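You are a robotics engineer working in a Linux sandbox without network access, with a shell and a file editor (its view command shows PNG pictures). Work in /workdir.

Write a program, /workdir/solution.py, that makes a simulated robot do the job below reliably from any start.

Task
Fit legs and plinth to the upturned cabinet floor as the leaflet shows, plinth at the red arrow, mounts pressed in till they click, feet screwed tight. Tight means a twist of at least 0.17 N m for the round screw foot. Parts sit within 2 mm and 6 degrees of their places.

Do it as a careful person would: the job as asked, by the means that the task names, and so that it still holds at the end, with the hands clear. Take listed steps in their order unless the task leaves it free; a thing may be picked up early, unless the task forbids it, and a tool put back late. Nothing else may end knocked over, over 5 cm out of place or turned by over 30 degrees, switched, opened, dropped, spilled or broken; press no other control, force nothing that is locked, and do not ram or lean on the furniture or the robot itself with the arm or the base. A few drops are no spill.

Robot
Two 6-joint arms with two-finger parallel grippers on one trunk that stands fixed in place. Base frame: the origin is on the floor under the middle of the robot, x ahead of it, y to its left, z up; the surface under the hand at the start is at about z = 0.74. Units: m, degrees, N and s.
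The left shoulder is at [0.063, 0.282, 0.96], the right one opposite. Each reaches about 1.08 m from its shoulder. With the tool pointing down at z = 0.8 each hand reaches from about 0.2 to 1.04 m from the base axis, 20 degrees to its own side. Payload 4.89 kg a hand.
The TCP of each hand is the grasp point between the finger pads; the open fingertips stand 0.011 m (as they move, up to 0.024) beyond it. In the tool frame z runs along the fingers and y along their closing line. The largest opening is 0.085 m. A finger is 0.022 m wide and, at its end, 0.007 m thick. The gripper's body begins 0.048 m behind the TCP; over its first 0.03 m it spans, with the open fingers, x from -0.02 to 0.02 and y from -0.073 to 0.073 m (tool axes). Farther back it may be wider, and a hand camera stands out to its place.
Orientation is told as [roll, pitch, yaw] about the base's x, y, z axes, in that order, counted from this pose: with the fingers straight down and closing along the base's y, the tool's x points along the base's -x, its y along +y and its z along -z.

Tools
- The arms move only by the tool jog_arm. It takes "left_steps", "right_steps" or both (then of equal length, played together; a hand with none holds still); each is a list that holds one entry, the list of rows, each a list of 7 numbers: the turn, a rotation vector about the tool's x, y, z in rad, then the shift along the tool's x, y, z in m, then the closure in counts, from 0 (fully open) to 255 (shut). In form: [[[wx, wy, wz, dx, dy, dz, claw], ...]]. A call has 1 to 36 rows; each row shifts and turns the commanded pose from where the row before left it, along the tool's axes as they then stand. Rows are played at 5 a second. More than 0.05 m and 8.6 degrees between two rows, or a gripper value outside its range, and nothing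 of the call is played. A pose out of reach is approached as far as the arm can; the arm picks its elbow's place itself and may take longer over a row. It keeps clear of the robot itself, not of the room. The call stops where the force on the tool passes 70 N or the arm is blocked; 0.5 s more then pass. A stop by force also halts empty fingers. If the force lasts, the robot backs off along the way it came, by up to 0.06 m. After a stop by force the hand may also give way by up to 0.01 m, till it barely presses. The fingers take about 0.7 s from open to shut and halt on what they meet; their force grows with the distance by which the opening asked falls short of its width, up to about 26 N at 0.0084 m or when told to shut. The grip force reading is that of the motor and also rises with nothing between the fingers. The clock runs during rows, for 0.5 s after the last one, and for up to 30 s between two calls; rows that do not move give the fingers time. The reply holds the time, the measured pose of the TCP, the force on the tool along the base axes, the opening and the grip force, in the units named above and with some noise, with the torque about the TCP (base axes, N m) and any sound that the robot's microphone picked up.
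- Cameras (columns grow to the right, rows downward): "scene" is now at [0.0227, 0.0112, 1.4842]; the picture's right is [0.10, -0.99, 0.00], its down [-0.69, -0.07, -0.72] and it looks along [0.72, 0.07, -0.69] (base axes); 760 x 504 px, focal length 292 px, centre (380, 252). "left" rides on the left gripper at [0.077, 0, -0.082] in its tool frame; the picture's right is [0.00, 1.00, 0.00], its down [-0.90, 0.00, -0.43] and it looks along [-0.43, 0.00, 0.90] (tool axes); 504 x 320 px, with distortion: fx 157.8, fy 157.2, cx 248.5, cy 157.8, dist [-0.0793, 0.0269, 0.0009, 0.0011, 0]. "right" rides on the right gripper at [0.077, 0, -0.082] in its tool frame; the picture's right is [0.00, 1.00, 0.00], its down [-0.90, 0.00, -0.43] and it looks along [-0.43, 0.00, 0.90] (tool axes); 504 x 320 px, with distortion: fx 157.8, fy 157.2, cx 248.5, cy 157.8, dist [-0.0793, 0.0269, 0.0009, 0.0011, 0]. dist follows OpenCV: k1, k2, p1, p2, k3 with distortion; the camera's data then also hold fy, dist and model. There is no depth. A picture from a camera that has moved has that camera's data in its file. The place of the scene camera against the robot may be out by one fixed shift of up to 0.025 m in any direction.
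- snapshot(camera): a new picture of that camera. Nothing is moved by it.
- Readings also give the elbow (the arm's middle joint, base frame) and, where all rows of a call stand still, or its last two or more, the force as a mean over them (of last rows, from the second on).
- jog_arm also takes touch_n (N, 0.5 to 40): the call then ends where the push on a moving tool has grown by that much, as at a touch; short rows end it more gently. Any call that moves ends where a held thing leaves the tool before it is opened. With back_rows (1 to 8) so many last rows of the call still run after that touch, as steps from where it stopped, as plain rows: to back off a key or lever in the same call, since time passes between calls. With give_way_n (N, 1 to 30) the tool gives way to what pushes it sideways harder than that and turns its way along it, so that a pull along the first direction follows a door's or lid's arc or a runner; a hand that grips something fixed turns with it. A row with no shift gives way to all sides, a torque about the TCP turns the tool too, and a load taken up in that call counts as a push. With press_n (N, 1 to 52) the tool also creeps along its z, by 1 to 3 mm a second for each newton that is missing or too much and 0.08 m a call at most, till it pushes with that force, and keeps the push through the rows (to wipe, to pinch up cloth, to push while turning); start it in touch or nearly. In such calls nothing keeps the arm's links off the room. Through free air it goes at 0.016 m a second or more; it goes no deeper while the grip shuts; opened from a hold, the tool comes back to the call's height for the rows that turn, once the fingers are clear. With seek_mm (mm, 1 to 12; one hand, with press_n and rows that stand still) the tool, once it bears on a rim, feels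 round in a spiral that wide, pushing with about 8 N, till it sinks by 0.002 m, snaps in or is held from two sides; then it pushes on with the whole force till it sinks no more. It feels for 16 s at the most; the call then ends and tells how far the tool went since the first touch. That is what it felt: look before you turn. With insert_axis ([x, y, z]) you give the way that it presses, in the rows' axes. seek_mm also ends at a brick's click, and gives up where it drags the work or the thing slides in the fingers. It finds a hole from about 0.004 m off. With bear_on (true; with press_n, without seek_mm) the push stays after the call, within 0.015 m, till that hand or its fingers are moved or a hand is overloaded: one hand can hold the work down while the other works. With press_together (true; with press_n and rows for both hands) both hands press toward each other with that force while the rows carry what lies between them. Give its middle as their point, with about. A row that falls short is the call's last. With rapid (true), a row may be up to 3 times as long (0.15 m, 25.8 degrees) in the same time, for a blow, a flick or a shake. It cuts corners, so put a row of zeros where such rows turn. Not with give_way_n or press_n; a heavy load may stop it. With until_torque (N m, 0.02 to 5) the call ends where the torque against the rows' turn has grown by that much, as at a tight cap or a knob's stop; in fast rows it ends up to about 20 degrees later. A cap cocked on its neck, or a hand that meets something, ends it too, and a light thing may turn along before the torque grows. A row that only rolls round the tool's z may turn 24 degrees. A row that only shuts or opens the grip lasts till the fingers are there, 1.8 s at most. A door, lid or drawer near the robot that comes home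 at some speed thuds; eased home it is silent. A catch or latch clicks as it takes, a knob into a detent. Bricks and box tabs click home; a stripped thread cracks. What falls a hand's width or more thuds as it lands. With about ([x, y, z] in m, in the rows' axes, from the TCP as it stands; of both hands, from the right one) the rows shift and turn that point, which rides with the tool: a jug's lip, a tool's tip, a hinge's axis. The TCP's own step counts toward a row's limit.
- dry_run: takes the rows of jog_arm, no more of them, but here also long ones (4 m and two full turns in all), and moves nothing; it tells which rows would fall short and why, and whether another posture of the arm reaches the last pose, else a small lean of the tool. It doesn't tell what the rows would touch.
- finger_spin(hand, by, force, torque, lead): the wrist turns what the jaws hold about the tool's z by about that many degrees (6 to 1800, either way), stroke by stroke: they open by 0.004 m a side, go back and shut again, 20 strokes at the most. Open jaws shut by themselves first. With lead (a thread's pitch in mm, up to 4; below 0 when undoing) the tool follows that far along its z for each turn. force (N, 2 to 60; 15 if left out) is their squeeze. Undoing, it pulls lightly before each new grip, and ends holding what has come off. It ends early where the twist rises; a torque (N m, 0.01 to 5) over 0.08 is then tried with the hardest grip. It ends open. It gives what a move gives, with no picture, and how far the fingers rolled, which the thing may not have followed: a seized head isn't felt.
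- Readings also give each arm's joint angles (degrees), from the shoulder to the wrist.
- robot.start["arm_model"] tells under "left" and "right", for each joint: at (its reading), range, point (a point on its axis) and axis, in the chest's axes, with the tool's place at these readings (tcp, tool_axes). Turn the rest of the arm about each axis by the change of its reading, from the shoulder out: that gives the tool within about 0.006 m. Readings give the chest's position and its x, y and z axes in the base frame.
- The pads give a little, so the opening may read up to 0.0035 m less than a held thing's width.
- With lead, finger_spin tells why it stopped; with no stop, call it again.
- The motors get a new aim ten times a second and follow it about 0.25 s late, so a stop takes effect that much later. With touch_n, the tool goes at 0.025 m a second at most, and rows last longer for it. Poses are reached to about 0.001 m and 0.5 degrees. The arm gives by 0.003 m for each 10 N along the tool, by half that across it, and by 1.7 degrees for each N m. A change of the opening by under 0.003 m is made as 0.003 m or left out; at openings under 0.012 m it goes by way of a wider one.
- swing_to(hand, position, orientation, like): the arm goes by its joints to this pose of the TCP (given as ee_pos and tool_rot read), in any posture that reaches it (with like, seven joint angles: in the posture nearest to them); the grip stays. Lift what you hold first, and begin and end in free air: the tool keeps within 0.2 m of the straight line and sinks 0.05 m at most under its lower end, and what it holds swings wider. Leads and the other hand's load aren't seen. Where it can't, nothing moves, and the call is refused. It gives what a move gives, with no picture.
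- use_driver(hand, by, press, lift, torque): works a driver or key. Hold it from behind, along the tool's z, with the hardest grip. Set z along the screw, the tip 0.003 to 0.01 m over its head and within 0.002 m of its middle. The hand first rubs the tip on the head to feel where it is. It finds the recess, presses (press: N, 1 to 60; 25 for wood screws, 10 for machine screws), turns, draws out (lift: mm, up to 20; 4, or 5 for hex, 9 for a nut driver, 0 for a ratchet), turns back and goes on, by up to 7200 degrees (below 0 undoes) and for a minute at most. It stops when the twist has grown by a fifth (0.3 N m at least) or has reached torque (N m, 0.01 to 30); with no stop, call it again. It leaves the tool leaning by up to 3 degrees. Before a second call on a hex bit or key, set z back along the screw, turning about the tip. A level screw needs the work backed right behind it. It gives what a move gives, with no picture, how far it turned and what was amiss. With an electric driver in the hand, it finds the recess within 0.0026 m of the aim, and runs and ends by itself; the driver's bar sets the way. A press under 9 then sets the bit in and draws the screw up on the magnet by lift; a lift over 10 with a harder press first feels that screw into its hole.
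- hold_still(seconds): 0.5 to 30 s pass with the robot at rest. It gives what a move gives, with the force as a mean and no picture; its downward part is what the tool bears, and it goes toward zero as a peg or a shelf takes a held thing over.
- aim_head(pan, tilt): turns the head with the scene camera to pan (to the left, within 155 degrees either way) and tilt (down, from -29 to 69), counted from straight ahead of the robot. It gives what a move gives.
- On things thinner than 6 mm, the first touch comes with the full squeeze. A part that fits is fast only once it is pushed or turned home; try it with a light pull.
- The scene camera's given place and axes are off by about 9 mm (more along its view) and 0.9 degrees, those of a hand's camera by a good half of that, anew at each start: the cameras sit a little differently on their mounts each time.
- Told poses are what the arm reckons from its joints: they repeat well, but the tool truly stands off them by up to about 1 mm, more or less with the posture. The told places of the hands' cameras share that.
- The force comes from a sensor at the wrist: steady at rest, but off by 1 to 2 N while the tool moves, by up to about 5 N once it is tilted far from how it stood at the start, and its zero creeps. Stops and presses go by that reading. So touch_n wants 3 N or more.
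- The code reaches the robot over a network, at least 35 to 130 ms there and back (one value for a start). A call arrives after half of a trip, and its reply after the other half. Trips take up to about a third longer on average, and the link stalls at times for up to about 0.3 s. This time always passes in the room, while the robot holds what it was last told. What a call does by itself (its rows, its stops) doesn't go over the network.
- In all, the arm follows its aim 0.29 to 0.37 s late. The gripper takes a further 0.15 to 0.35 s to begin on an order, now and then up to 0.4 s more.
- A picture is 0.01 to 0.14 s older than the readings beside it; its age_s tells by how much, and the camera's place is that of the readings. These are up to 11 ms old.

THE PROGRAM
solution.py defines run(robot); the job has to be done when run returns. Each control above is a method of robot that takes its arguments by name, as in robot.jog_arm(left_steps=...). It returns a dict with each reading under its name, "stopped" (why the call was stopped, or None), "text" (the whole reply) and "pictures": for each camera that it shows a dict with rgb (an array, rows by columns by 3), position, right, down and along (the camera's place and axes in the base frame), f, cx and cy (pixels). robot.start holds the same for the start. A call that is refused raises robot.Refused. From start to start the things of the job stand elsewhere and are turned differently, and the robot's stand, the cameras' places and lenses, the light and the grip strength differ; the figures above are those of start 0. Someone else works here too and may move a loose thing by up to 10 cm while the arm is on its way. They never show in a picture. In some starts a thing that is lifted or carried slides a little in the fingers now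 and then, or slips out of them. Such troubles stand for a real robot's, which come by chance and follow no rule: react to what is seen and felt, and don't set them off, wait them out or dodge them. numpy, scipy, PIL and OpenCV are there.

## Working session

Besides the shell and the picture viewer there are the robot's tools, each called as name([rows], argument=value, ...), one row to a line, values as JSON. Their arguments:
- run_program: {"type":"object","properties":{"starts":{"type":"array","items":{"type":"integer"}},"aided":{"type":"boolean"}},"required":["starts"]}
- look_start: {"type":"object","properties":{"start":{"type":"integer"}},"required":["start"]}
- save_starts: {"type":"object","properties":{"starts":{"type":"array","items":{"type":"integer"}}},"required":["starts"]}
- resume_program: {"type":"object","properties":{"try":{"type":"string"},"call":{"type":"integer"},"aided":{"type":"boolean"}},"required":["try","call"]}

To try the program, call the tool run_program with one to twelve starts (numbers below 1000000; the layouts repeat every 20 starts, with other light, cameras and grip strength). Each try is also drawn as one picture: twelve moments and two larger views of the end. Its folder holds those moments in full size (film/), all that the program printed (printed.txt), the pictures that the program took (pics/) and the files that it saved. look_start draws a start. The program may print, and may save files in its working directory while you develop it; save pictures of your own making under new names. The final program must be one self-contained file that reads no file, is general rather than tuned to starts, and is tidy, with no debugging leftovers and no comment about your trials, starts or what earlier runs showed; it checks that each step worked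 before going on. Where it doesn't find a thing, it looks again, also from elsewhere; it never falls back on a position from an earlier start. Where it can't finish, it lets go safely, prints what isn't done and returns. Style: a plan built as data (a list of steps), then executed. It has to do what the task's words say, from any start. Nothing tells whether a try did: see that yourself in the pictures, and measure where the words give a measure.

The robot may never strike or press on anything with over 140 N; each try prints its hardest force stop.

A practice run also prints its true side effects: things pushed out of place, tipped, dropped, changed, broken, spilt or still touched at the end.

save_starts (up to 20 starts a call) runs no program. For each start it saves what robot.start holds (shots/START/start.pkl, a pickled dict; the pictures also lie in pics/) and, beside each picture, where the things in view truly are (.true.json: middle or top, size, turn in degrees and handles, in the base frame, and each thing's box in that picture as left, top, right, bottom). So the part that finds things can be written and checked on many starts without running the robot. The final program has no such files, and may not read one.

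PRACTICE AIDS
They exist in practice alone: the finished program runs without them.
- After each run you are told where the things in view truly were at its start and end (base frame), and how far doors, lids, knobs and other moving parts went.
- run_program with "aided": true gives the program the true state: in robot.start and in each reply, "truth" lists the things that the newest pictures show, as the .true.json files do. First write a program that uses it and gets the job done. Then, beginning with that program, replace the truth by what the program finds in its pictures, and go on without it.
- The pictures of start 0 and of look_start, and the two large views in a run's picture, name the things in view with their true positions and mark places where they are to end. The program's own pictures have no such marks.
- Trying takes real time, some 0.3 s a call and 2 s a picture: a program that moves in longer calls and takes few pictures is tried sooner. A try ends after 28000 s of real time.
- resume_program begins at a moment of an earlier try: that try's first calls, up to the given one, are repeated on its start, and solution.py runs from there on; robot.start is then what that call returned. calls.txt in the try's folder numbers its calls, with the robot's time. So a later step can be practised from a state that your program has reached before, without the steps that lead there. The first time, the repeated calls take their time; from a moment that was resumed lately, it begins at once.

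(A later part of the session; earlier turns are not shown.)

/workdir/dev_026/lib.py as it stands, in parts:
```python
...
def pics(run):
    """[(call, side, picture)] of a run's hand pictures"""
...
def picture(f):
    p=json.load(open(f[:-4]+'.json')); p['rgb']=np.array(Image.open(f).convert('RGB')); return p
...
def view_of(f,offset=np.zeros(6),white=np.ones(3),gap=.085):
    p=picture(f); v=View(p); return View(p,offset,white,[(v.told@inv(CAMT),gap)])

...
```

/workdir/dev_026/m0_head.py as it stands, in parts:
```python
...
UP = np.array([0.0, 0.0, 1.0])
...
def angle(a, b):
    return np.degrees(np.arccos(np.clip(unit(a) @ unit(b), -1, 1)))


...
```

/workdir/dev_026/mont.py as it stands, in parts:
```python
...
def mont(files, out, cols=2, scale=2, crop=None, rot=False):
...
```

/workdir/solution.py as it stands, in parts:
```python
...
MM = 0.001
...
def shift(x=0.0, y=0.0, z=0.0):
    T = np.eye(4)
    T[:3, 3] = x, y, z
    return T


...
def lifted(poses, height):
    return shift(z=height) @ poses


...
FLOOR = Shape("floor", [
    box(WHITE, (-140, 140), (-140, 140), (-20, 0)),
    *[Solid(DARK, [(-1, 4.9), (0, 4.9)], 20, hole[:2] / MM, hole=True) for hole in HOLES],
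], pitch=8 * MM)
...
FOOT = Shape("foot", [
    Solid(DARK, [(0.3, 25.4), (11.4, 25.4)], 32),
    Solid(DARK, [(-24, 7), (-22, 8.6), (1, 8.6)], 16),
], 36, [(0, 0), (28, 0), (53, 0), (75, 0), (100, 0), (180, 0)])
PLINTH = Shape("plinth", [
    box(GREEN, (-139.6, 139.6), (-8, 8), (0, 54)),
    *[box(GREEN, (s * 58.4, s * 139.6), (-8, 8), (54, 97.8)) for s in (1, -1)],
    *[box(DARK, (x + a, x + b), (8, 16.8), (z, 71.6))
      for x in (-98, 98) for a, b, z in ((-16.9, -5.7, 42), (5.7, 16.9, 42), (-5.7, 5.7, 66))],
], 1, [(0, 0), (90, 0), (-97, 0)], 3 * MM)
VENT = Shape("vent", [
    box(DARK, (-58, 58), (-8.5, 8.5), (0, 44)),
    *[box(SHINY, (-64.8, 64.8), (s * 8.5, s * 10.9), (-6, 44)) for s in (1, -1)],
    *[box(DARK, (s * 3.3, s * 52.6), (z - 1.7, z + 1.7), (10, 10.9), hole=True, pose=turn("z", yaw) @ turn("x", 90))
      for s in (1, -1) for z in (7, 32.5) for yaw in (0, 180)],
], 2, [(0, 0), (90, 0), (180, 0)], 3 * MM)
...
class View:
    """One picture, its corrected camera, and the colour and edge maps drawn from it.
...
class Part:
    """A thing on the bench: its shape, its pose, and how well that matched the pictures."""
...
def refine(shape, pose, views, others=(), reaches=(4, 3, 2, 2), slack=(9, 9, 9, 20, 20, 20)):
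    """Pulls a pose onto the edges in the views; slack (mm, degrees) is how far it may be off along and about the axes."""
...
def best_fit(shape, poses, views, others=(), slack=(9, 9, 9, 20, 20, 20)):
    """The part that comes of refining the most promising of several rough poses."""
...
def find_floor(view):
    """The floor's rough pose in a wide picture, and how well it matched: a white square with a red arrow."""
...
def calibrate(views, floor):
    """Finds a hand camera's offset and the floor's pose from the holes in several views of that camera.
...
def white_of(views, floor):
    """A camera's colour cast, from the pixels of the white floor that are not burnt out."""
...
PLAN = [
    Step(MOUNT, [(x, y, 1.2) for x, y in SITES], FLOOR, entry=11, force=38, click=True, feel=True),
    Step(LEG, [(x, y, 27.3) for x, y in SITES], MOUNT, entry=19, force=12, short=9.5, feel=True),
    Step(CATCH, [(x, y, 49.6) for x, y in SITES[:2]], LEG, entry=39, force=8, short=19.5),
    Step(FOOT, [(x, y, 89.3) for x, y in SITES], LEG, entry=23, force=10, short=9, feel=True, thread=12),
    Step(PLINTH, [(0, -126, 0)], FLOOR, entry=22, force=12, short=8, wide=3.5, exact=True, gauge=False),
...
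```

run_program(starts=[404,405,406,407,408,409,410,411,412,413,414,415])

```text
start 404: the program ran to its end; ended at 2169 s after 1271 calls; force stops 0; side effects: none; picture: runs/029_start404/film.png
truly, at the start (base frame, m): upturned cabinet floor middle [0.748, -0.025, 0.75], turned -95.0 degrees; square black leg middle [0.725, 0.194, 0.79], turned -90.0 degrees; square black leg middle [0.715, -0.224, 0.79], turned -90.0 degrees; square black leg middle [0.946, 0.414, 0.757], turned 110.0 degrees; square black leg middle [0.715, -0.292, 0.79], turned -90.0 degrees; orange plinth catch middle [0.581, 0.204, 0.756], turned -84.0 degrees; orange plinth catch middle [0.615, -0.253, 0.757], turned -90.0 degrees; green plinth middle [0.817, -0.344, 0.798], turned -90.0 degrees; silver plinth vent middle [0.88, 0.314, 0.772], turned 157.0 degrees; grey leg mount middle [0.674, 0.367, 0.767], turned -89.0 degrees; grey leg mount middle [0.571, 0.278, 0.763], turned 127.0 degrees; grey leg mount middle [0.605, -0.305, 0.767], turned 12.0 degrees; grey leg mount middle [0.652, -0.457, 0.768], turned 24.0 degrees; round screw foot middle [0.772, 0.397, 0.767], turned 172.0 degrees; round screw foot middle [0.754, 0.287, 0.767], turned 146.0 degrees; round screw foot middle [0.714, -0.37, 0.768], turned -90.0 degrees
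truly, at the end (base frame, m): upturned cabinet floor middle [0.747, -0.026, 0.75], turned -94.0 degrees; square black leg middle [0.846, 0.064, 0.808], turned -96.0 degrees; square black leg middle [0.677, 0.077, 0.808], turned -95.0 degrees; square black leg middle [0.831, -0.131, 0.808], turned 84.0 degrees; square black leg middle [0.662, -0.118, 0.808], turned -94.0 degrees; orange plinth catch middle [0.652, -0.118, 0.818], turned -94.0 degrees; orange plinth catch middle [0.667, 0.078, 0.818], turned -95.0 degrees; green plinth middle [0.626, -0.017, 0.809], turned -95.0 degrees; silver plinth vent middle [0.622, -0.016, 0.833], turned -95.0 degrees; grey leg mount middle [0.846, 0.064, 0.768], turned -94.0 degrees; grey leg mount middle [0.676, 0.077, 0.768], turned 86.0 degrees; grey leg mount middle [0.831, -0.131, 0.768], turned 86.0 degrees; grey leg mount middle [0.661, -0.118, 0.768], turned 86.0 degrees; round screw foot middle [0.677, 0.077, 0.843], turned -46.0 degrees; round screw foot middle [0.846, 0.064, 0.843], turned -47.0 degrees; round screw foot middle [0.662, -0.118, 0.843], turned 87.0 degrees
mount fitted
mount fitted
mount fitted
mount fitted
leg fitted
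leg fitted
leg fitted
leg fitted
catch fitted
catch fitted
foot fitted
foot fitted
foot fitted
foot fitted
plinth fitted
vent fitted

start 405: the program ran to its end; ended at 2172 s after 1269 calls; force stops 0; side effects: none; picture: runs/029_start405/film.png
truly, at the start (base frame, m): upturned cabinet floor middle [0.734, 0.028, 0.75], turned -89.0 degrees; square black leg middle [0.682, 0.272, 0.789], turned 148.0 degrees; square black leg middle [0.721, -0.168, 0.79], turned -89.0 degrees; square black leg middle [0.934, 0.497, 0.757], turned 176.0 degrees; square black leg middle [0.759, -0.233, 0.79], turned -68.0 degrees; orange plinth catch middle [0.602, 0.277, 0.757], turned -71.0 degrees; orange plinth catch middle [0.621, -0.199, 0.757], turned -89.0 degrees; green plinth middle [0.825, -0.287, 0.798], turned -89.0 degrees; silver plinth vent middle [0.876, 0.353, 0.772], turned -42.0 degrees; grey leg mount middle [0.586, 0.482, 0.763], turned 72.0 degrees; grey leg mount middle [0.582, 0.371, 0.763], turned 162.0 degrees; grey leg mount middle [0.624, -0.299, 0.768], turned -89.0 degrees; grey leg mount middle [0.625, -0.393, 0.768], turned -89.0 degrees; round screw foot middle [0.682, 0.46, 0.767], turned 149.0 degrees; round screw foot middle [0.761, 0.241, 0.767], turned -150.0 degrees; round screw foot middle [0.693, -0.252, 0.767], turned 175.0 degrees
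truly, at the end (base frame, m): upturned cabinet floor middle [0.734, 0.028, 0.75], turned -89.0 degrees; square black leg middle [0.824, 0.128, 0.808], turned 179.0 degrees; square black leg middle [0.654, 0.124, 0.808], turned -89.0 degrees; square black leg middle [0.828, -0.068, 0.808], turned 0.0 degrees; square black leg middle [0.657, -0.071, 0.808], turned -89.0 degrees; orange plinth catch middle [0.647, -0.071, 0.818], turned -89.0 degrees; orange plinth catch middle [0.645, 0.124, 0.818], turned -89.0 degrees; green plinth middle [0.612, 0.026, 0.809], turned -89.0 degrees; silver plinth vent middle [0.607, 0.025, 0.833], turned 91.0 degrees; grey leg mount middle [0.654, 0.125, 0.768], turned 91.0 degrees; grey leg mount middle [0.824, 0.128, 0.768], turned 91.0 degrees; grey leg mount middle [0.827, -0.068, 0.768], turned -89.0 degrees; grey leg mount middle [0.657, -0.071, 0.768], turned -88.0 degrees; round screw foot middle [0.657, -0.071, 0.843], turned -61.0 degrees; round screw foot middle [0.824, 0.128, 0.843], turned 8.0 degrees; round screw foot middle [0.828, -0.068, 0.843], turned -51.0 degrees
mount fitted
mount fitted
mount fitted
mount fitted
leg fitted
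leg fitted
leg fitted
leg fitted
catch fitted
catch fitted
foot fitted
foot fitted
foot fitted
foot fitted
plinth fitted
vent fitted

start 406: the program ran to its end; ended at 2143 s after 1248 calls; force stops 0; side effects: none; picture: runs/029_start406/film.png
truly, at the start (base frame, m): upturned cabinet floor middle [0.735, 0.13, 0.75], turned -90.0 degrees; square black leg middle [0.725, 0.344, 0.79], turned -90.0 degrees; square black leg middle [0.725, -0.066, 0.79], turned -177.0 degrees; square black leg middle [0.822, 0.496, 0.789], turned 151.0 degrees; square black leg middle [0.694, -0.13, 0.79], turned -87.0 degrees; orange plinth catch middle [0.625, 0.35, 0.757], turned -90.0 degrees; orange plinth catch middle [0.593, -0.097, 0.757], turned -87.0 degrees; green plinth middle [0.799, -0.176, 0.798], turned -87.0 degrees; silver plinth vent middle [0.871, 0.401, 0.773], turned 38.0 degrees; grey leg mount middle [0.599, 0.604, 0.758], turned -176.0 degrees; grey leg mount middle [0.573, 0.448, 0.763], turned -179.0 degrees; grey leg mount middle [0.6, -0.197, 0.768], turned -87.0 degrees; grey leg mount middle [0.605, -0.291, 0.768], turned -87.0 degrees; round screw foot middle [0.725, 0.538, 0.768], turned -90.0 degrees; round screw foot middle [0.697, 0.44, 0.767], turned -4.0 degrees; round screw foot middle [0.698, -0.208, 0.768], turned -87.0 degrees
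truly, at the end (base frame, m): upturned cabinet floor middle [0.736, 0.129, 0.75], turned -90.0 degrees; square black leg middle [0.657, 0.227, 0.808], turned -91.0 degrees; square black leg middle [0.658, 0.031, 0.808], turned 179.0 degrees; square black leg middle [0.828, 0.227, 0.808], turned 178.0 degrees; square black leg middle [0.828, 0.031, 0.808], turned -92.0 degrees; orange plinth catch middle [0.649, 0.03, 0.818], turned -91.0 degrees; orange plinth catch middle [0.647, 0.227, 0.818], turned -90.0 degrees; green plinth middle [0.614, 0.129, 0.809], turned -89.0 degrees; silver plinth vent middle [0.61, 0.129, 0.833], turned -89.0 degrees; grey leg mount middle [0.658, 0.031, 0.768], turned -90.0 degrees; grey leg mount middle [0.828, 0.227, 0.768], turned -90.0 degrees; grey leg mount middle [0.658, 0.227, 0.768], turned -91.0 degrees; grey leg mount middle [0.828, 0.031, 0.768], turned -90.0 degrees; round screw foot middle [0.828, 0.227, 0.843], turned 58.0 degrees; round screw foot middle [0.658, 0.031, 0.843], turned 135.0 degrees; round screw foot middle [0.828, 0.031, 0.843], turned 92.0 degrees
mount fitted
mount fitted
mount fitted
mount fitted
leg fitted
leg fitted
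leg fitted
leg fitted
catch fitted
catch fitted
foot fitted
foot fitted
foot fitted
foot fitted
plinth fitted
vent fitted

start 407: the program ran to its end; ended at 2172 s after 1271 calls; force stops 0; side effects: none; picture: runs/029_start407/film.png
truly, at the start (base frame, m): upturned cabinet floor middle [0.735, -0.02, 0.75], turned -90.0 degrees; square black leg middle [0.68, 0.215, 0.789], turned -71.0 degrees; square black leg middle [0.735, -0.213, 0.79], turned -94.0 degrees; square black leg middle [0.775, 0.321, 0.789], turned 14.0 degrees; square black leg middle [0.731, -0.281, 0.79], turned -94.0 degrees; orange plinth catch middle [0.572, 0.211, 0.754], turned -69.0 degrees; orange plinth catch middle [0.606, -0.289, 0.757], turned 81.0 degrees; green plinth middle [0.83, -0.339, 0.798], turned -94.0 degrees; silver plinth vent middle [0.895, 0.299, 0.751], turned -95.0 degrees; grey leg mount middle [0.572, 0.416, 0.762], turned 53.0 degrees; grey leg mount middle [0.569, 0.302, 0.763], turned -156.0 degrees; grey leg mount middle [0.63, -0.356, 0.768], turned 94.0 degrees; grey leg mount middle [0.647, -0.456, 0.767], turned -116.0 degrees; round screw foot middle [0.694, 0.419, 0.767], turned -72.0 degrees; round screw foot middle [0.695, 0.323, 0.767], turned 25.0 degrees; round screw foot middle [0.726, -0.358, 0.768], turned -94.0 degrees
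truly, at the end (base frame, m): upturned cabinet floor middle [0.728, -0.025, 0.75], turned -89.0 degrees; square black leg middle [0.819, 0.075, 0.808], turned -90.0 degrees; square black leg middle [0.822, -0.121, 0.808], turned -91.0 degrees; square black leg middle [0.649, 0.071, 0.808], turned 1.0 degrees; square black leg middle [0.653, -0.125, 0.808], turned -89.0 degrees; orange plinth catch middle [0.642, -0.125, 0.818], turned -89.0 degrees; orange plinth catch middle [0.638, 0.071, 0.818], turned -89.0 degrees; green plinth middle [0.607, -0.028, 0.809], turned -89.0 degrees; silver plinth vent middle [0.602, -0.027, 0.833], turned -89.0 degrees; grey leg mount middle [0.652, -0.124, 0.768], turned 91.0 degrees; grey leg mount middle [0.818, 0.075, 0.768], turned -89.0 degrees; grey leg mount middle [0.648, 0.071, 0.768], turned 91.0 degrees; grey leg mount middle [0.822, -0.121, 0.768], turned -89.0 degrees; round screw foot middle [0.819, 0.075, 0.843], turned 110.0 degrees; round screw foot middle [0.649, 0.071, 0.843], turned -152.0 degrees; round screw foot middle [0.822, -0.121, 0.843], turned 95.0 degrees
mount fitted
mount fitted
mount fitted
mount fitted
leg fitted
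leg fitted
leg fitted
leg fitted
catch fitted
catch fitted
foot fitted
foot fitted
foot fitted
foot fitted
plinth fitted
vent fitted

start 408: the program ran to its end; ended at 2276 s after 1275 calls; force stops 0; side effects: none; picture: runs/029_start408/film.png
truly, at the start (base frame, m): upturned cabinet floor middle [0.788, -0.036, 0.75], turned -90.0 degrees; square black leg middle [0.775, 0.194, 0.79], turned -90.0 degrees; square black leg middle [0.767, -0.22, 0.79], turned -90.0 degrees; square black leg middle [1.014, 0.378, 0.757], turned -12.0 degrees; square black leg middle [0.767, -0.288, 0.79], turned -90.0 degrees; orange plinth catch middle [0.675, 0.2, 0.757], turned -90.0 degrees; orange plinth catch middle [0.667, -0.25, 0.757], turned -90.0 degrees; green plinth middle [0.869, -0.341, 0.798], turned -90.0 degrees; silver plinth vent middle [0.873, 0.25, 0.774], turned -90.0 degrees; grey leg mount middle [0.619, 0.384, 0.758], turned -85.0 degrees; grey leg mount middle [0.614, 0.282, 0.758], turned 1.0 degrees; grey leg mount middle [0.669, -0.35, 0.768], turned -90.0 degrees; grey leg mount middle [0.668, -0.444, 0.768], turned -90.0 degrees; round screw foot middle [0.753, 0.448, 0.758], turned 127.0 degrees; round screw foot middle [0.782, 0.35, 0.767], turned -78.0 degrees; round screw foot middle [0.807, -0.363, 0.767], turned -104.0 degrees
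truly, at the end (base frame, m): upturned cabinet floor middle [0.787, -0.035, 0.75], turned -90.0 degrees; square black leg middle [0.879, 0.063, 0.808], turned -92.0 degrees; square black leg middle [0.709, -0.133, 0.808], turned -90.0 degrees; square black leg middle [0.709, 0.063, 0.808], turned 180.0 degrees; square black leg middle [0.879, -0.133, 0.808], turned -92.0 degrees; orange plinth catch middle [0.7, 0.063, 0.818], turned -90.0 degrees; orange plinth catch middle [0.699, -0.133, 0.818], turned -90.0 degrees; green plinth middle [0.666, -0.034, 0.809], turned -90.0 degrees; silver plinth vent middle [0.662, -0.034, 0.833], turned -90.0 degrees; grey leg mount middle [0.709, -0.133, 0.768], turned -90.0 degrees; grey leg mount middle [0.879, 0.063, 0.768], turned 90.0 degrees; grey leg mount middle [0.709, 0.063, 0.768], turned -90.0 degrees; grey leg mount middle [0.879, -0.133, 0.768], turned -90.0 degrees; round screw foot middle [0.879, 0.063, 0.843], turned -51.0 degrees; round screw foot middle [0.709, -0.133, 0.843], turned 128.0 degrees; round screw foot middle [0.879, -0.133, 0.843], turned 90.0 degrees
mount fitted
mount fitted
mount fitted
mount fitted
leg fitted
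leg fitted
leg fitted
setback: the leg is no longer where it was
leg fitted
catch fitted
catch fitted
foot fitted
foot fitted
foot fitted
foot fitted
plinth fitted
vent fitted

start 409: the program ran to its end; ended at 2620 s after 1505 calls; force stops 0; side effects: none; picture: runs/029_start409/film.png
truly, at the start (base frame, m): upturned cabinet floor middle [0.786, -0.029, 0.75], turned -90.0 degrees; square black leg middle [0.775, 0.194, 0.79], turned -90.0 degrees; square black leg middle [0.737, -0.219, 0.79], turned -87.0 degrees; square black leg middle [1.003, 0.333, 0.757], turned -10.0 degrees; square black leg middle [0.782, -0.294, 0.789], turned 104.0 degrees; orange plinth catch middle [0.675, 0.2, 0.757], turned -90.0 degrees; orange plinth catch middle [0.639, -0.255, 0.757], turned -87.0 degrees; green plinth middle [0.847, -0.332, 0.798], turned -87.0 degrees; silver plinth vent middle [0.873, 0.25, 0.774], turned -90.0 degrees; grey leg mount middle [0.622, 0.4, 0.758], turned -88.0 degrees; grey leg mount middle [0.604, 0.329, 0.763], turned -91.0 degrees; grey leg mount middle [0.647, -0.355, 0.768], turned -87.0 degrees; grey leg mount middle [0.653, -0.448, 0.768], turned -87.0 degrees; round screw foot middle [0.807, 0.448, 0.757], turned -30.0 degrees; round screw foot middle [0.808, 0.307, 0.767], turned -7.0 degrees; round screw foot middle [0.746, -0.365, 0.768], turned -87.0 degrees
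truly, at the end (base frame, m): upturned cabinet floor middle [0.787, -0.03, 0.75], turned -90.0 degrees; square black leg middle [0.879, 0.068, 0.808], turned -92.0 degrees; square black leg middle [0.709, 0.068, 0.808], turned -90.0 degrees; square black leg middle [0.878, -0.128, 0.808], turned 178.0 degrees; square black leg middle [0.708, -0.128, 0.808], turned 89.0 degrees; orange plinth catch middle [0.698, -0.128, 0.818], turned -91.0 degrees; orange plinth catch middle [0.7, 0.068, 0.818], turned -90.0 degrees; green plinth middle [0.665, -0.03, 0.809], turned -91.0 degrees; silver plinth vent middle [0.661, -0.03, 0.833], turned -91.0 degrees; grey leg mount middle [0.879, 0.068, 0.768], turned -90.0 degrees; grey leg mount middle [0.709, 0.069, 0.768], turned 90.0 degrees; grey leg mount middle [0.878, -0.128, 0.768], turned -90.0 degrees; grey leg mount middle [0.708, -0.127, 0.768], turned -90.0 degrees; round screw foot middle [0.709, 0.068, 0.843], turned -101.0 degrees; round screw foot middle [0.879, 0.068, 0.843], turned 89.0 degrees; round screw foot middle [0.708, -0.128, 0.843], turned 110.0 degrees
mount fitted
mount fitted
mount fitted
setback: the mount is not where it seemed to be
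setback: the mount slipped out of the fingers
mount fitted
leg fitted
leg fitted
leg fitted
leg fitted
catch fitted
catch fitted
foot fitted
foot fitted
foot fitted
setback: the foot slipped out of the fingers
foot fitted
plinth fitted
vent fitted

start 410: the program ran to its end; ended at 2708 s after 1501 calls; force stops 0; side effects: none; picture: runs/029_start410/film.png
truly, at the start (base frame, m): upturned cabinet floor middle [0.835, 0.03, 0.75], turned -90.0 degrees; square black leg middle [0.764, 0.244, 0.789], turned -46.0 degrees; square black leg middle [0.88, -0.153, 0.789], turned 108.0 degrees; square black leg middle [0.915, 0.39, 0.789], turned 1.0 degrees; square black leg middle [0.868, -0.233, 0.79], turned 125.0 degrees; orange plinth catch middle [0.677, 0.246, 0.755], turned 16.0 degrees; orange plinth catch middle [0.727, -0.203, 0.757], turned -88.0 degrees; green plinth middle [0.933, -0.285, 0.798], turned -88.0 degrees; silver plinth vent middle [0.94, 0.301, 0.774], turned -21.0 degrees; grey leg mount middle [0.72, 0.438, 0.768], turned -89.0 degrees; grey leg mount middle [0.722, 0.346, 0.768], turned -89.0 degrees; grey leg mount middle [0.733, -0.303, 0.768], turned -88.0 degrees; grey leg mount middle [0.762, -0.441, 0.763], turned 27.0 degrees; round screw foot middle [0.82, 0.499, 0.757], turned -121.0 degrees; round screw foot middle [0.792, 0.351, 0.767], turned 110.0 degrees; round screw foot middle [0.859, -0.318, 0.767], turned -65.0 degrees
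truly, at the end (base frame, m): upturned cabinet floor middle [0.834, 0.028, 0.75], turned -91.0 degrees; square black leg middle [0.758, 0.127, 0.808], turned -91.0 degrees; square black leg middle [0.755, -0.069, 0.808], turned 89.0 degrees; square black leg middle [0.927, 0.125, 0.808], turned -2.0 degrees; square black leg middle [0.924, -0.072, 0.808], turned 89.0 degrees; orange plinth catch middle [0.748, 0.127, 0.818], turned -91.0 degrees; orange plinth catch middle [0.745, -0.069, 0.818], turned -91.0 degrees; green plinth middle [0.713, 0.03, 0.809], turned -91.0 degrees; silver plinth vent middle [0.709, 0.03, 0.833], turned 89.0 degrees; grey leg mount middle [0.757, 0.127, 0.768], turned -91.0 degrees; grey leg mount middle [0.927, 0.124, 0.768], turned -91.0 degrees; grey leg mount middle [0.754, -0.069, 0.768], turned -91.0 degrees; grey leg mount middle [0.924, -0.072, 0.768], turned 89.0 degrees; round screw foot middle [0.927, 0.125, 0.843], turned -119.0 degrees; round screw foot middle [0.755, -0.069, 0.843], turned -86.0 degrees; round screw foot middle [0.758, 0.127, 0.843], turned 146.0 degrees
mount fitted
mount fitted
mount fitted
mount fitted
leg fitted
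leg fitted
leg fitted
leg fitted
catch fitted
catch fitted
foot fitted
foot fitted
foot fitted
foot fitted
plinth fitted
vent fitted

start 411: the program ran to its end; ended at 2118 s after 1245 calls; force stops 0; side effects: none; picture: runs/029_start411/film.png
truly, at the start (base frame, m): upturned cabinet floor middle [0.74, -0.064, 0.75], turned 179.0 degrees; square black leg middle [0.723, 0.163, 0.789], turned -83.0 degrees; square black leg middle [0.748, -0.266, 0.79], turned -85.0 degrees; square black leg middle [0.895, 0.469, 0.757], turned -8.0 degrees; square black leg middle [0.803, -0.36, 0.789], turned -13.0 degrees; orange plinth catch middle [0.629, 0.168, 0.754], turned 0.0 degrees; orange plinth catch middle [0.651, -0.305, 0.757], turned -85.0 degrees; green plinth middle [0.86, -0.377, 0.798], turned -85.0 degrees; silver plinth vent middle [0.91, 0.241, 0.774], turned -106.0 degrees; grey leg mount middle [0.633, 0.331, 0.762], turned -52.0 degrees; grey leg mount middle [0.717, 0.251, 0.767], turned 80.0 degrees; grey leg mount middle [0.643, -0.401, 0.768], turned 171.0 degrees; grey leg mount middle [0.669, -0.498, 0.768], turned -85.0 degrees; round screw foot middle [0.808, 0.315, 0.767], turned 71.0 degrees; round screw foot middle [0.826, 0.234, 0.767], turned 52.0 degrees; round screw foot middle [0.728, -0.414, 0.767], turned -59.0 degrees
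truly, at the end (base frame, m): upturned cabinet floor middle [0.739, -0.064, 0.75], turned 179.0 degrees; square black leg middle [0.838, 0.013, 0.808], turned -92.0 degrees; square black leg middle [0.836, -0.157, 0.808], turned -92.0 degrees; square black leg middle [0.642, 0.015, 0.808], turned -92.0 degrees; square black leg middle [0.64, -0.155, 0.808], turned -2.0 degrees; orange plinth catch middle [0.838, 0.022, 0.818], turned 179.0 degrees; orange plinth catch middle [0.642, 0.024, 0.818], turned 178.0 degrees; green plinth middle [0.74, 0.057, 0.809], turned 179.0 degrees; silver plinth vent middle [0.74, 0.061, 0.833], turned 179.0 degrees; grey leg mount middle [0.64, -0.155, 0.768], turned -1.0 degrees; grey leg mount middle [0.838, 0.013, 0.768], turned 179.0 degrees; grey leg mount middle [0.836, -0.157, 0.768], turned 180.0 degrees; grey leg mount middle [0.642, 0.015, 0.768], turned -1.0 degrees; round screw foot middle [0.642, 0.015, 0.843], turned -142.0 degrees; round screw foot middle [0.64, -0.155, 0.843], turned -168.0 degrees; round screw foot middle [0.836, -0.157, 0.843], turned 109.0 degrees
mount fitted
mount fitted
mount fitted
mount fitted
leg fitted
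leg fitted
leg fitted
leg fitted
catch fitted
catch fitted
foot fitted
foot fitted
foot fitted
foot fitted
plinth fitted
vent fitted

start 412: the program ran to its end; ended at 3067 s after 1826 calls; force stops 0; side effects: none; picture: runs/029_start412/film.png
truly, at the start (base frame, m): upturned cabinet floor middle [0.882, -0.033, 0.75], turned -90.0 degrees; square black leg middle [0.913, 0.203, 0.789], turned -1.0 degrees; square black leg middle [0.911, -0.23, 0.79], turned -165.0 degrees; square black leg middle [1.106, 0.339, 0.757], turned 160.0 degrees; square black leg middle [0.842, -0.256, 0.79], turned -10.0 degrees; orange plinth catch middle [0.736, 0.191, 0.757], turned 78.0 degrees; orange plinth catch middle [0.775, -0.245, 0.757], turned -90.0 degrees; green plinth middle [0.977, -0.335, 0.798], turned -90.0 degrees; silver plinth vent middle [0.973, 0.25, 0.774], turned -90.0 degrees; grey leg mount middle [0.727, 0.384, 0.762], turned -121.0 degrees; grey leg mount middle [0.729, 0.272, 0.762], turned 111.0 degrees; grey leg mount middle [0.777, -0.345, 0.768], turned -90.0 degrees; grey leg mount middle [0.814, -0.458, 0.768], turned 31.0 degrees; round screw foot middle [0.932, 0.361, 0.767], turned 70.0 degrees; round screw foot middle [0.84, 0.32, 0.767], turned -2.0 degrees; round screw foot middle [0.885, -0.331, 0.767], turned 75.0 degrees
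truly, at the end (base frame, m): upturned cabinet floor middle [0.88, -0.034, 0.75], turned -90.0 degrees; square black leg middle [0.972, 0.064, 0.808], turned -1.0 degrees; square black leg middle [0.801, -0.132, 0.808], turned 180.0 degrees; square black leg middle [0.971, -0.132, 0.808], turned -2.0 degrees; square black leg middle [0.802, 0.065, 0.808], turned 0.0 degrees; orange plinth catch middle [0.792, 0.064, 0.818], turned -90.0 degrees; orange plinth catch middle [0.791, -0.132, 0.818], turned -90.0 degrees; green plinth middle [0.758, -0.034, 0.809], turned -90.0 degrees; silver plinth vent middle [0.754, -0.035, 0.833], turned -90.0 degrees; grey leg mount middle [0.802, 0.064, 0.768], turned -90.0 degrees; grey leg mount middle [0.972, 0.064, 0.768], turned -90.0 degrees; grey leg mount middle [0.801, -0.132, 0.768], turned -90.0 degrees; grey leg mount middle [0.971, -0.132, 0.768], turned 90.0 degrees; round screw foot middle [0.802, 0.065, 0.843], turned -146.0 degrees; round screw foot middle [0.972, 0.064, 0.843], turned 41.0 degrees; round screw foot middle [0.801, -0.132, 0.843], turned -169.0 degrees
mount fitted
mount fitted
mount fitted
mount fitted
leg fitted
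leg fitted
leg fitted
leg fitted
catch fitted
catch fitted
foot fitted
foot fitted
setback: the foot does not come tight
foot fitted
setback: the foot does not come tight
setback: the foot does not come tight
setback: the foot does not come tight
foot fitted
plinth fitted
vent fitted

start 413: the program ran to its end; ended at 2402 s after 1391 calls; force stops 0; side effects: none; picture: runs/029_start413/film.png
truly, at the start (base frame, m): upturned cabinet floor middle [0.69, 0.026, 0.75], turned -92.0 degrees; square black leg middle [0.683, 0.282, 0.79], turned 33.0 degrees; square black leg middle [0.656, -0.176, 0.79], turned -7.0 degrees; square black leg middle [0.925, 0.434, 0.757], turned -157.0 degrees; square black leg middle [0.688, -0.238, 0.79], turned -92.0 degrees; orange plinth catch middle [0.575, 0.25, 0.757], turned -90.0 degrees; orange plinth catch middle [0.59, -0.196, 0.757], turned -92.0 degrees; green plinth middle [0.788, -0.294, 0.798], turned -92.0 degrees; silver plinth vent middle [0.828, 0.315, 0.772], turned 176.0 degrees; grey leg mount middle [0.566, 0.488, 0.763], turned 19.0 degrees; grey leg mount middle [0.522, 0.343, 0.758], turned 86.0 degrees; grey leg mount middle [0.588, -0.296, 0.768], turned -92.0 degrees; grey leg mount middle [0.54, -0.443, 0.758], turned -31.0 degrees; round screw foot middle [0.672, 0.492, 0.762], turned -29.0 degrees; round screw foot middle [0.708, 0.361, 0.767], turned -132.0 degrees; round screw foot middle [0.685, -0.316, 0.768], turned -92.0 degrees
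truly, at the end (base frame, m): upturned cabinet floor middle [0.691, 0.026, 0.75], turned -92.0 degrees; square black leg middle [0.778, -0.075, 0.808], turned -5.0 degrees; square black leg middle [0.787, 0.12, 0.808], turned -5.0 degrees; square black leg middle [0.609, -0.068, 0.808], turned -4.0 degrees; square black leg middle [0.617, 0.128, 0.808], turned -93.0 degrees; orange plinth catch middle [0.599, -0.068, 0.818], turned -93.0 degrees; orange plinth catch middle [0.607, 0.128, 0.818], turned -93.0 degrees; green plinth middle [0.569, 0.032, 0.809], turned -93.0 degrees; silver plinth vent middle [0.565, 0.031, 0.833], turned -93.0 degrees; grey leg mount middle [0.778, -0.075, 0.768], turned 87.0 degrees; grey leg mount middle [0.609, -0.068, 0.768], turned 87.0 degrees; grey leg mount middle [0.787, 0.12, 0.768], turned -93.0 degrees; grey leg mount middle [0.617, 0.127, 0.768], turned -92.0 degrees; round screw foot middle [0.778, -0.075, 0.843], turned 38.0 degrees; round screw foot middle [0.787, 0.12, 0.843], turned 16.0 degrees; round screw foot middle [0.609, -0.068, 0.843], turned 111.0 degrees
mount fitted
mount fitted
mount fitted
mount fitted
leg fitted
setback: the leg is caught in something
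leg fitted
leg fitted
leg fitted
catch fitted
catch fitted
foot fitted
setback: a mount has sprung out
foot fitted
foot fitted
foot fitted
plinth fitted
vent fitted

start 414: the program ran to its end; ended at 2087 s after 1241 calls; force stops 0; side effects: none; picture: runs/029_start414/film.png
truly, at the start (base frame, m): upturned cabinet floor middle [0.668, 0.126, 0.75], turned -94.0 degrees; square black leg middle [0.681, 0.342, 0.79], turned -91.0 degrees; square black leg middle [0.687, -0.077, 0.79], turned -88.0 degrees; square black leg middle [0.753, 0.498, 0.789], turned 163.0 degrees; square black leg middle [0.689, -0.145, 0.79], turned -88.0 degrees; orange plinth catch middle [0.581, 0.349, 0.757], turned -91.0 degrees; orange plinth catch middle [0.588, -0.11, 0.757], turned -88.0 degrees; green plinth middle [0.793, -0.194, 0.798], turned -88.0 degrees; silver plinth vent middle [0.779, 0.397, 0.774], turned -91.0 degrees; grey leg mount middle [0.597, 0.583, 0.763], turned 144.0 degrees; grey leg mount middle [0.567, 0.48, 0.768], turned 75.0 degrees; grey leg mount middle [0.551, -0.211, 0.762], turned -38.0 degrees; grey leg mount middle [0.525, -0.304, 0.763], turned 109.0 degrees; round screw foot middle [0.683, 0.536, 0.768], turned -91.0 degrees; round screw foot middle [0.682, 0.442, 0.768], turned -91.0 degrees; round screw foot middle [0.691, -0.223, 0.768], turned -88.0 degrees
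truly, at the end (base frame, m): upturned cabinet floor middle [0.666, 0.128, 0.75], turned -95.0 degrees; square black leg middle [0.58, 0.038, 0.808], turned -96.0 degrees; square black leg middle [0.598, 0.233, 0.808], turned -95.0 degrees; square black leg middle [0.767, 0.217, 0.808], turned 173.0 degrees; square black leg middle [0.749, 0.022, 0.808], turned -97.0 degrees; orange plinth catch middle [0.588, 0.233, 0.818], turned -95.0 degrees; orange plinth catch middle [0.57, 0.039, 0.818], turned -95.0 degrees; green plinth middle [0.546, 0.14, 0.809], turned -96.0 degrees; silver plinth vent middle [0.541, 0.14, 0.833], turned -95.0 degrees; grey leg mount middle [0.767, 0.217, 0.768], turned 85.0 degrees; grey leg mount middle [0.749, 0.022, 0.768], turned 85.0 degrees; grey leg mount middle [0.598, 0.233, 0.768], turned -95.0 degrees; grey leg mount middle [0.579, 0.038, 0.768], turned -95.0 degrees; round screw foot middle [0.58, 0.038, 0.843], turned 63.0 degrees; round screw foot middle [0.767, 0.217, 0.843], turned 55.0 degrees; round screw foot middle [0.749, 0.022, 0.843], turned 97.0 degrees
mount fitted
mount fitted
mount fitted
mount fitted
leg fitted
leg fitted
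leg fitted
leg fitted
catch fitted
catch fitted
foot fitted
foot fitted
foot fitted
foot fitted
plinth fitted
vent fitted

start 415: the program ran to its end; ended at 2034 s after 1197 calls; force stops 0; side effects: none; picture: runs/029_start415/film.png
truly, at the start (base frame, m): upturned cabinet floor middle [0.685, 0.13, 0.75], turned -90.0 degrees; square black leg middle [0.622, 0.373, 0.789], turned -79.0 degrees; square black leg middle [0.699, -0.073, 0.79], turned -94.0 degrees; square black leg middle [0.771, 0.548, 0.79], turned -90.0 degrees; square black leg middle [0.695, -0.14, 0.79], turned -94.0 degrees; orange plinth catch middle [0.522, 0.349, 0.754], turned -108.0 degrees; orange plinth catch middle [0.597, -0.096, 0.757], turned -94.0 degrees; green plinth middle [0.794, -0.199, 0.798], turned -94.0 degrees; silver plinth vent middle [0.773, 0.4, 0.774], turned -90.0 degrees; grey leg mount middle [0.519, 0.531, 0.761], turned 67.0 degrees; grey leg mount middle [0.511, 0.425, 0.758], turned -48.0 degrees; grey leg mount middle [0.593, -0.196, 0.768], turned -94.0 degrees; grey leg mount middle [0.624, -0.289, 0.767], turned 103.0 degrees; round screw foot middle [0.826, 0.464, 0.758], turned 96.0 degrees; round screw foot middle [0.701, 0.409, 0.767], turned 101.0 degrees; round screw foot middle [0.69, -0.218, 0.768], turned -94.0 degrees
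truly, at the end (base frame, m): upturned cabinet floor middle [0.682, 0.13, 0.75], turned -91.0 degrees; square black leg middle [0.776, 0.226, 0.808], turned -92.0 degrees; square black leg middle [0.606, 0.23, 0.808], turned -91.0 degrees; square black leg middle [0.772, 0.03, 0.808], turned -93.0 degrees; square black leg middle [0.602, 0.034, 0.808], turned -92.0 degrees; orange plinth catch middle [0.592, 0.034, 0.818], turned -91.0 degrees; orange plinth catch middle [0.596, 0.23, 0.818], turned -91.0 degrees; green plinth middle [0.56, 0.132, 0.809], turned -91.0 degrees; silver plinth vent middle [0.556, 0.133, 0.833], turned 89.0 degrees; grey leg mount middle [0.776, 0.226, 0.768], turned 89.0 degrees; grey leg mount middle [0.602, 0.034, 0.768], turned -91.0 degrees; grey leg mount middle [0.772, 0.03, 0.768], turned -91.0 degrees; grey leg mount middle [0.606, 0.23, 0.768], turned 89.0 degrees; round screw foot middle [0.776, 0.226, 0.843], turned -108.0 degrees; round screw foot middle [0.772, 0.03, 0.843], turned -85.0 degrees; round screw foot middle [0.602, 0.034, 0.843], turned 117.0 degrees
mount fitted
mount fitted
mount fitted
mount fitted
leg fitted
leg fitted
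leg fitted
leg fitted
catch fitted
catch fitted
foot fitted
foot fitted
foot fitted
foot fitted
plinth fitted
vent fitted
```

```bash
cd /workdir; mkdir -p dev_029; cp dev/*.py dev/py dev_029/; cp solution.py dev_029/solution_final_029.py; md5sum solution.py; cat > /tmp/a.py <<'E'
from lib import *
import sys
for run in sorted(glob.glob('/workdir/runs/029_*')):
    run=os.path.basename(run)
    fs=sorted([f for f in glob.glob(f'/workdir/runs/{run}/pics/*.png') if not os.path.basename(f).startswith('000_')],key=lambda f:int(os.path.basename(f).split('_')[0]))
    sc=[f for f in fs if 'scene' in f][0]
    score,floor=find_floor(View(picture(sc)))
    first=[view_of(f) for f in fs if 'scene' not in f][:5]
    off,floor,count=calibrate(first,floor)
    white=white_of(first,floor)
    views=[view_of(f,off,white) for f in fs[-5:]]
    def asm(fl): return [Part(st.shape,fl@shift(*np.multiply(s,MM))) for st in PLAN for s in st.seats]
    floor=refine(FLOOR,floor,views,asm(floor),(9,7,5,4,3,2,1.5,1),(8,8,0.5,0.05,0.05,3))
    parts=asm(floor)
    out=[]
    for p in parts:
        if p.shape in (FOOT,PLINTH,VENT):
            oth=[q for q in parts if q is not p]+[Part(FLOOR,floor)]
            seen=best_fit(p.shape,[lifted(p.pose,h*MM) for h in ((0,4,8,12) if p.shape is FOOT else (0,))],views,oth,(3,3,6,2,2,2))
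            out.append('%s %s %.2f'%(p.shape.name[0],np.round((seen.middle-p.middle)*1e3,1),seen.score))
    print(run[-3:],*out,flush=True)
mont([f'/workdir/runs/029_start{n}/film/'+sorted(os.listdir(f'/workdir/runs/029_start{n}/film'))[-1] for n in range(404,416)],'/tmp/v.png',cols=4,scale=1.6,crop=(230,110,530,310))
E
dev/py /tmp/a.py
```

```text
be0a0534837811c851b0310b4b24de08  solution.py
404 f [ 0.2 -0.7  0.6] 0.38 f [ 0.3 -0.9 -0.7] 0.47 f [-0.2  0.1 -0.1] 0.44 f [ 0.  -0.  -0.9] 0.50 p [ 0.6 -0.1 -0.1] 0.69 v [ 1.1  0.  -0.5] 0.45
405 f [ 0.6  0.6 -0.4] 0.44 f [-0.3  0.7 -0. ] 0.47 f [-0.1  0.4 -0.2] 0.49 f [-0.6  1.   0.3] 0.49 p [-0.1  0.1  0.3] 0.86 v [ 0.   0.1 -0.2] 0.46
406 f [-0.9  0.1  0.1] 0.44 f [-0.1  0.6  0.3] 0.51 f [-0.7 -0.3  1. ] 0.46 f [-0.2  0.  -0.2] 0.65 p [-0.4  0.3  0.1] 0.93 v [-0.1  0.4  0.4] 0.47
407 f [-0.1 -0.6 -0.1] 0.36 f [ 0.4 -1.1 -0.9] 0.43 f [-0.6 -0.2  0.3] 0.42 f [ 0.3 -0.5 -0.9] 0.43 p [-0.4 -0.5 -0.6] 0.76 v [-0.5 -0.2 -0.6] 0.50
408 f [ 1.  -0.5  0.6] 0.42 f [0.7 0.1 0.2] 0.54 f [ 0.3  0.  -0.1] 0.58 f [-0.2  0.2 -0.2] 0.59 p [0.4 0.4 0. ] 0.79 v [1.1 0.6 0.3] 0.52
409 f [ 0.3  0.8 -0.8] 0.42 f [-0. -0. -0.] 0.48 f [-0.5  0.3  0. ] 0.48 f [-0.7  0.4 -0. ] 0.50 p [-0.4 -0.3 -0.3] 0.87 v [-0.2 -0.4 -0.7] 0.48
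410 f [ 0.3 -0.5  0.6] 0.42 f [ 0.6 -0.  -0.1] 0.58 f [-0.7 -0.2  0.9] 0.46 f [-0.7 -0.2  0.2] 0.48 p [1.3 0.2 0.3] 0.91 v [ 1.2  0.2 -0.2] 0.43
411 f [ 0.2 -0.  -0.1] 0.60 f [ 0.1 -0.2  0.4] 0.48 f [-0.1  0.  -0.2] 0.59 f [0.2 0.4 0.6] 0.52 p [ 0.  -0.2  0.5] 0.89 v [-0.3 -0.6  0.4] 0.49
412 f [ 0.7  0.5 -0.1] 0.43 f [-0.4  0.6  0.1] 0.53 f [ 0.9  0.2 -0.5] 0.57 f [-0.2 -0.  -0.2] 0.57 p [-0.4 -0.4  0. ] 0.72 v [ 0.2 -0.6  0.2] 0.45
413 f [0.8 0.4 0.2] 0.50 f [ 0.7 -0.3  0.2] 0.52 f [0.3 0.3 0.3] 0.50 f [-0.   0.2  0.1] 0.50 p [0.4 0.2 0.2] 0.84 v [ 1.  -0.1  0.5] 0.52
414 f [ 0.5 -0.5  0.2] 0.41 f [0.3 0.  0.1] 0.48 f [ 0.3  0.4 -0.5] 0.50 f [-0.1  0.1 -0.1] 0.49 p [ 0.3  0.1 -0.1] 0.71 v [ 0.7  0.3 -0. ] 0.50
415 f [-0.4  0.1 -0.2] 0.38 f [-0.4 -0.3 -1. ] 0.52 f [ 0.1 -0.  -0.2] 0.35 f [ 0.5 -1.  -1.4] 0.48 p [-0.3 -0.4  0.1] 0.73 v [-0.2  0.  -0.9] 0.38
```

```bash
cd /workdir; cat > /tmp/b.py <<'E'
from lib import *
for run,lo,hi in (('029_start413',780,1150),('029_start412',900,1700)):
    T={int(l.split()[0]):l.split()[1] for l in open(f'/workdir/runs/{run}/calls.txt')}
    print(run)
    for c,s,f in pics(run):
        if s=='scene' or not lo<c<hi: continue
        v=view_of(f); t=v.hands[0][0]
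        print(c,int(float(T[c])),s[0],*(t[:3,3]*1e3).astype(int),'L%.0f'%angle(t[:3,2],-UP), end=' | ')
    print()
E
dev/py /tmp/b.py
```

```text
029_start413
811 1346 l 721 350 873 L18 | 814 1350 l 721 380 873 L18 | 818 1356 l 708 365 840 L0 | 832 1381 l 692 -72 912 L50 | 834 1382 r 755 -141 961 L41 | 837 1385 r 755 -141 961 L41 | 840 1388 r 755 -141 961 L41 | 845 1404 l 787 127 938 L4 | 847 1405 l 787 127 937 L4 | 859 1440 l 795 129 937 L3 | 863 1445 l 786 124 914 L0 | 879 1476 l 668 24 916 L25 | 882 1480 l 693 27 918 L15 | 885 1483 l 695 -13 912 L0 | 888 1487 l 761 24 901 L10 | 891 1491 l 706 72 911 L0 | 897 1506 l 788 123 910 L0 | 901 1516 l 785 124 915 L0 | 953 1631 r 698 -302 876 L18 | 956 1636 r 698 -329 876 L17 | 960 1641 r 684 -315 844 L0 | 974 1667 r 691 128 912 L50 | 976 1668 l 757 197 957 L41 | 979 1671 l 757 197 957 L41 | 982 1675 l 757 197 957 L41 | 986 1683 r 609 -66 936 L2 | 988 1684 r 609 -66 936 L2 | 997 1699 r 607 -67 931 L1 | 1001 1703 r 609 -67 919 L0 | 1055 1829 l 686 479 867 L18 | 1058 1833 l 686 508 868 L18 | 1062 1841 l 669 464 826 L17 | 1077 1868 l 689 -76 907 L50 | 1079 1870 r 755 -141 961 L40 | 1082 1873 r 755 -141 961 L40 | 1085 1876 r 755 -141 961 L40 | 1106 1923 r 691 123 918 L50 | 1108 1924 l 756 195 956 L40 | 1111 1927 l 756 195 956 L40 | 1114 1931 l 756 195 956 L40 | 1118 1941 r 778 -76 944 L1 | 1120 1942 r 778 -76 944 L1 | 1129 1957 r 779 -74 938 L1 | 1133 1962 r 778 -75 920 L0 | 
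029_start412
901 1565 l 931 167 931 L46 | 904 1568 l 931 167 931 L46 | 908 1578 r 972 -135 938 L22 | 910 1580 r 972 -135 938 L22 | 919 1595 r 961 -150 927 L22 | 923 1599 r 963 -152 914 L22 | 1079 1902 r 855 -30 919 L25 | 1082 1906 r 881 -30 921 L15 | 1085 1909 r 851 10 913 L10 | 1088 1913 r 881 -16 920 L16 | 1091 1917 r 887 -70 916 L5 | 1093 1919 r 887 -70 916 L5 | 1097 1926 r 962 -155 914 L22 | 1119 1959 l 858 304 875 L18 | 1122 1964 l 859 331 875 L18 | 1128 1972 l 814 324 834 L30 | 1143 1999 l 885 -138 911 L50 | 1145 2000 r 926 -238 932 L46 | 1148 2004 r 926 -238 932 L46 | 1151 2008 r 926 -238 932 L46 | 1155 2020 l 975 61 934 L30 | 1157 2021 l 975 60 934 L30 | 1166 2036 l 949 51 922 L29 | 1170 2040 l 948 46 910 L30 | 1188 2068 l 858 -29 919 L25 | 1191 2071 l 869 -37 920 L17 | 1194 2075 l 838 -75 909 L10 | 1197 2079 l 860 -75 914 L22 | 1200 2083 l 889 -7 918 L10 | 1202 2085 l 889 -7 918 L10 | 1206 2089 l 952 57 914 L22 | 1451 2504 l 858 -43 920 L25 | 1454 2508 l 884 -35 922 L15 | 1457 2512 l 850 -77 912 L15 | 1460 2516 l 884 -34 922 L15 | 1463 2520 l 867 7 916 L10 | 1465 2522 l 867 7 916 L10 | 1469 2527 l 946 45 916 L30 | 1487 2551 l 857 -31 919 L25 | 1490 2555 l 883 -38 922 L15 | 1493 2558 l 842 -77 911 L10 | 1496 2562 l 863 -70 917 L22 | 1499 2567 l 885 -4 919 L10 | 1501 2568 l 885 -4 919 L10 | 1505 2573 l 948 45 911 L30 | 1527 2607 r 964 -349 982 L18 | 1530 2612 r 964 -324 980 L18 | 1533 2616 r 973 -341 852 L22 | 1546 2638 r 752 -18 883 L22 | 1548 2639 r 752 -18 883 L22 | 1558 2657 r 751 -39 864 L22 | 1562 2663 r 851 -35 919 L25 | 1565 2667 r 878 -33 921 L15 | 1568 2671 r 856 7 914 L5 | 1571 2675 r 876 -11 958 L11 | 1574 2679 r 889 -71 917 L5 | 1589 2704 r 852 -35 919 L25 | 1592 2708 r 879 -32 921 L15 | 1595 2711 r 857 8 914 L5 | 1598 2715 r 877 -10 920 L16 | 1601 2719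 r 889 -70 917 L5 | 1616 2744 r 852 -34 919 L25 | 1619 2748 r 879 -32 922 L15 | 1622 2751 r 858 8 915 L5 | 1625 2756 r 877 -10 920 L16 | 1628 2760 r 890 -70 917 L5 | 1643 2786 r 853 -34 919 L25 | 1646 2790 r 880 -32 921 L15 | 1649 2793 r 858 8 913 L5 | 1652 2797 r 877 -10 919 L16 | 1655 2801 r 890 -69 916 L5 | 1661 2814 l 982 241 910 L18 | 1665 2820 l 982 251 910 L18 | 1671 2827 l 976 272 842 L22 | 1687 2853 l 883 -151 942 L50 | 1689 2855 r 879 -289 979 L48 | 1692 2858 r 879 -289 979 L48 | 1695 2861 r 879 -289 979 L48 | 
```

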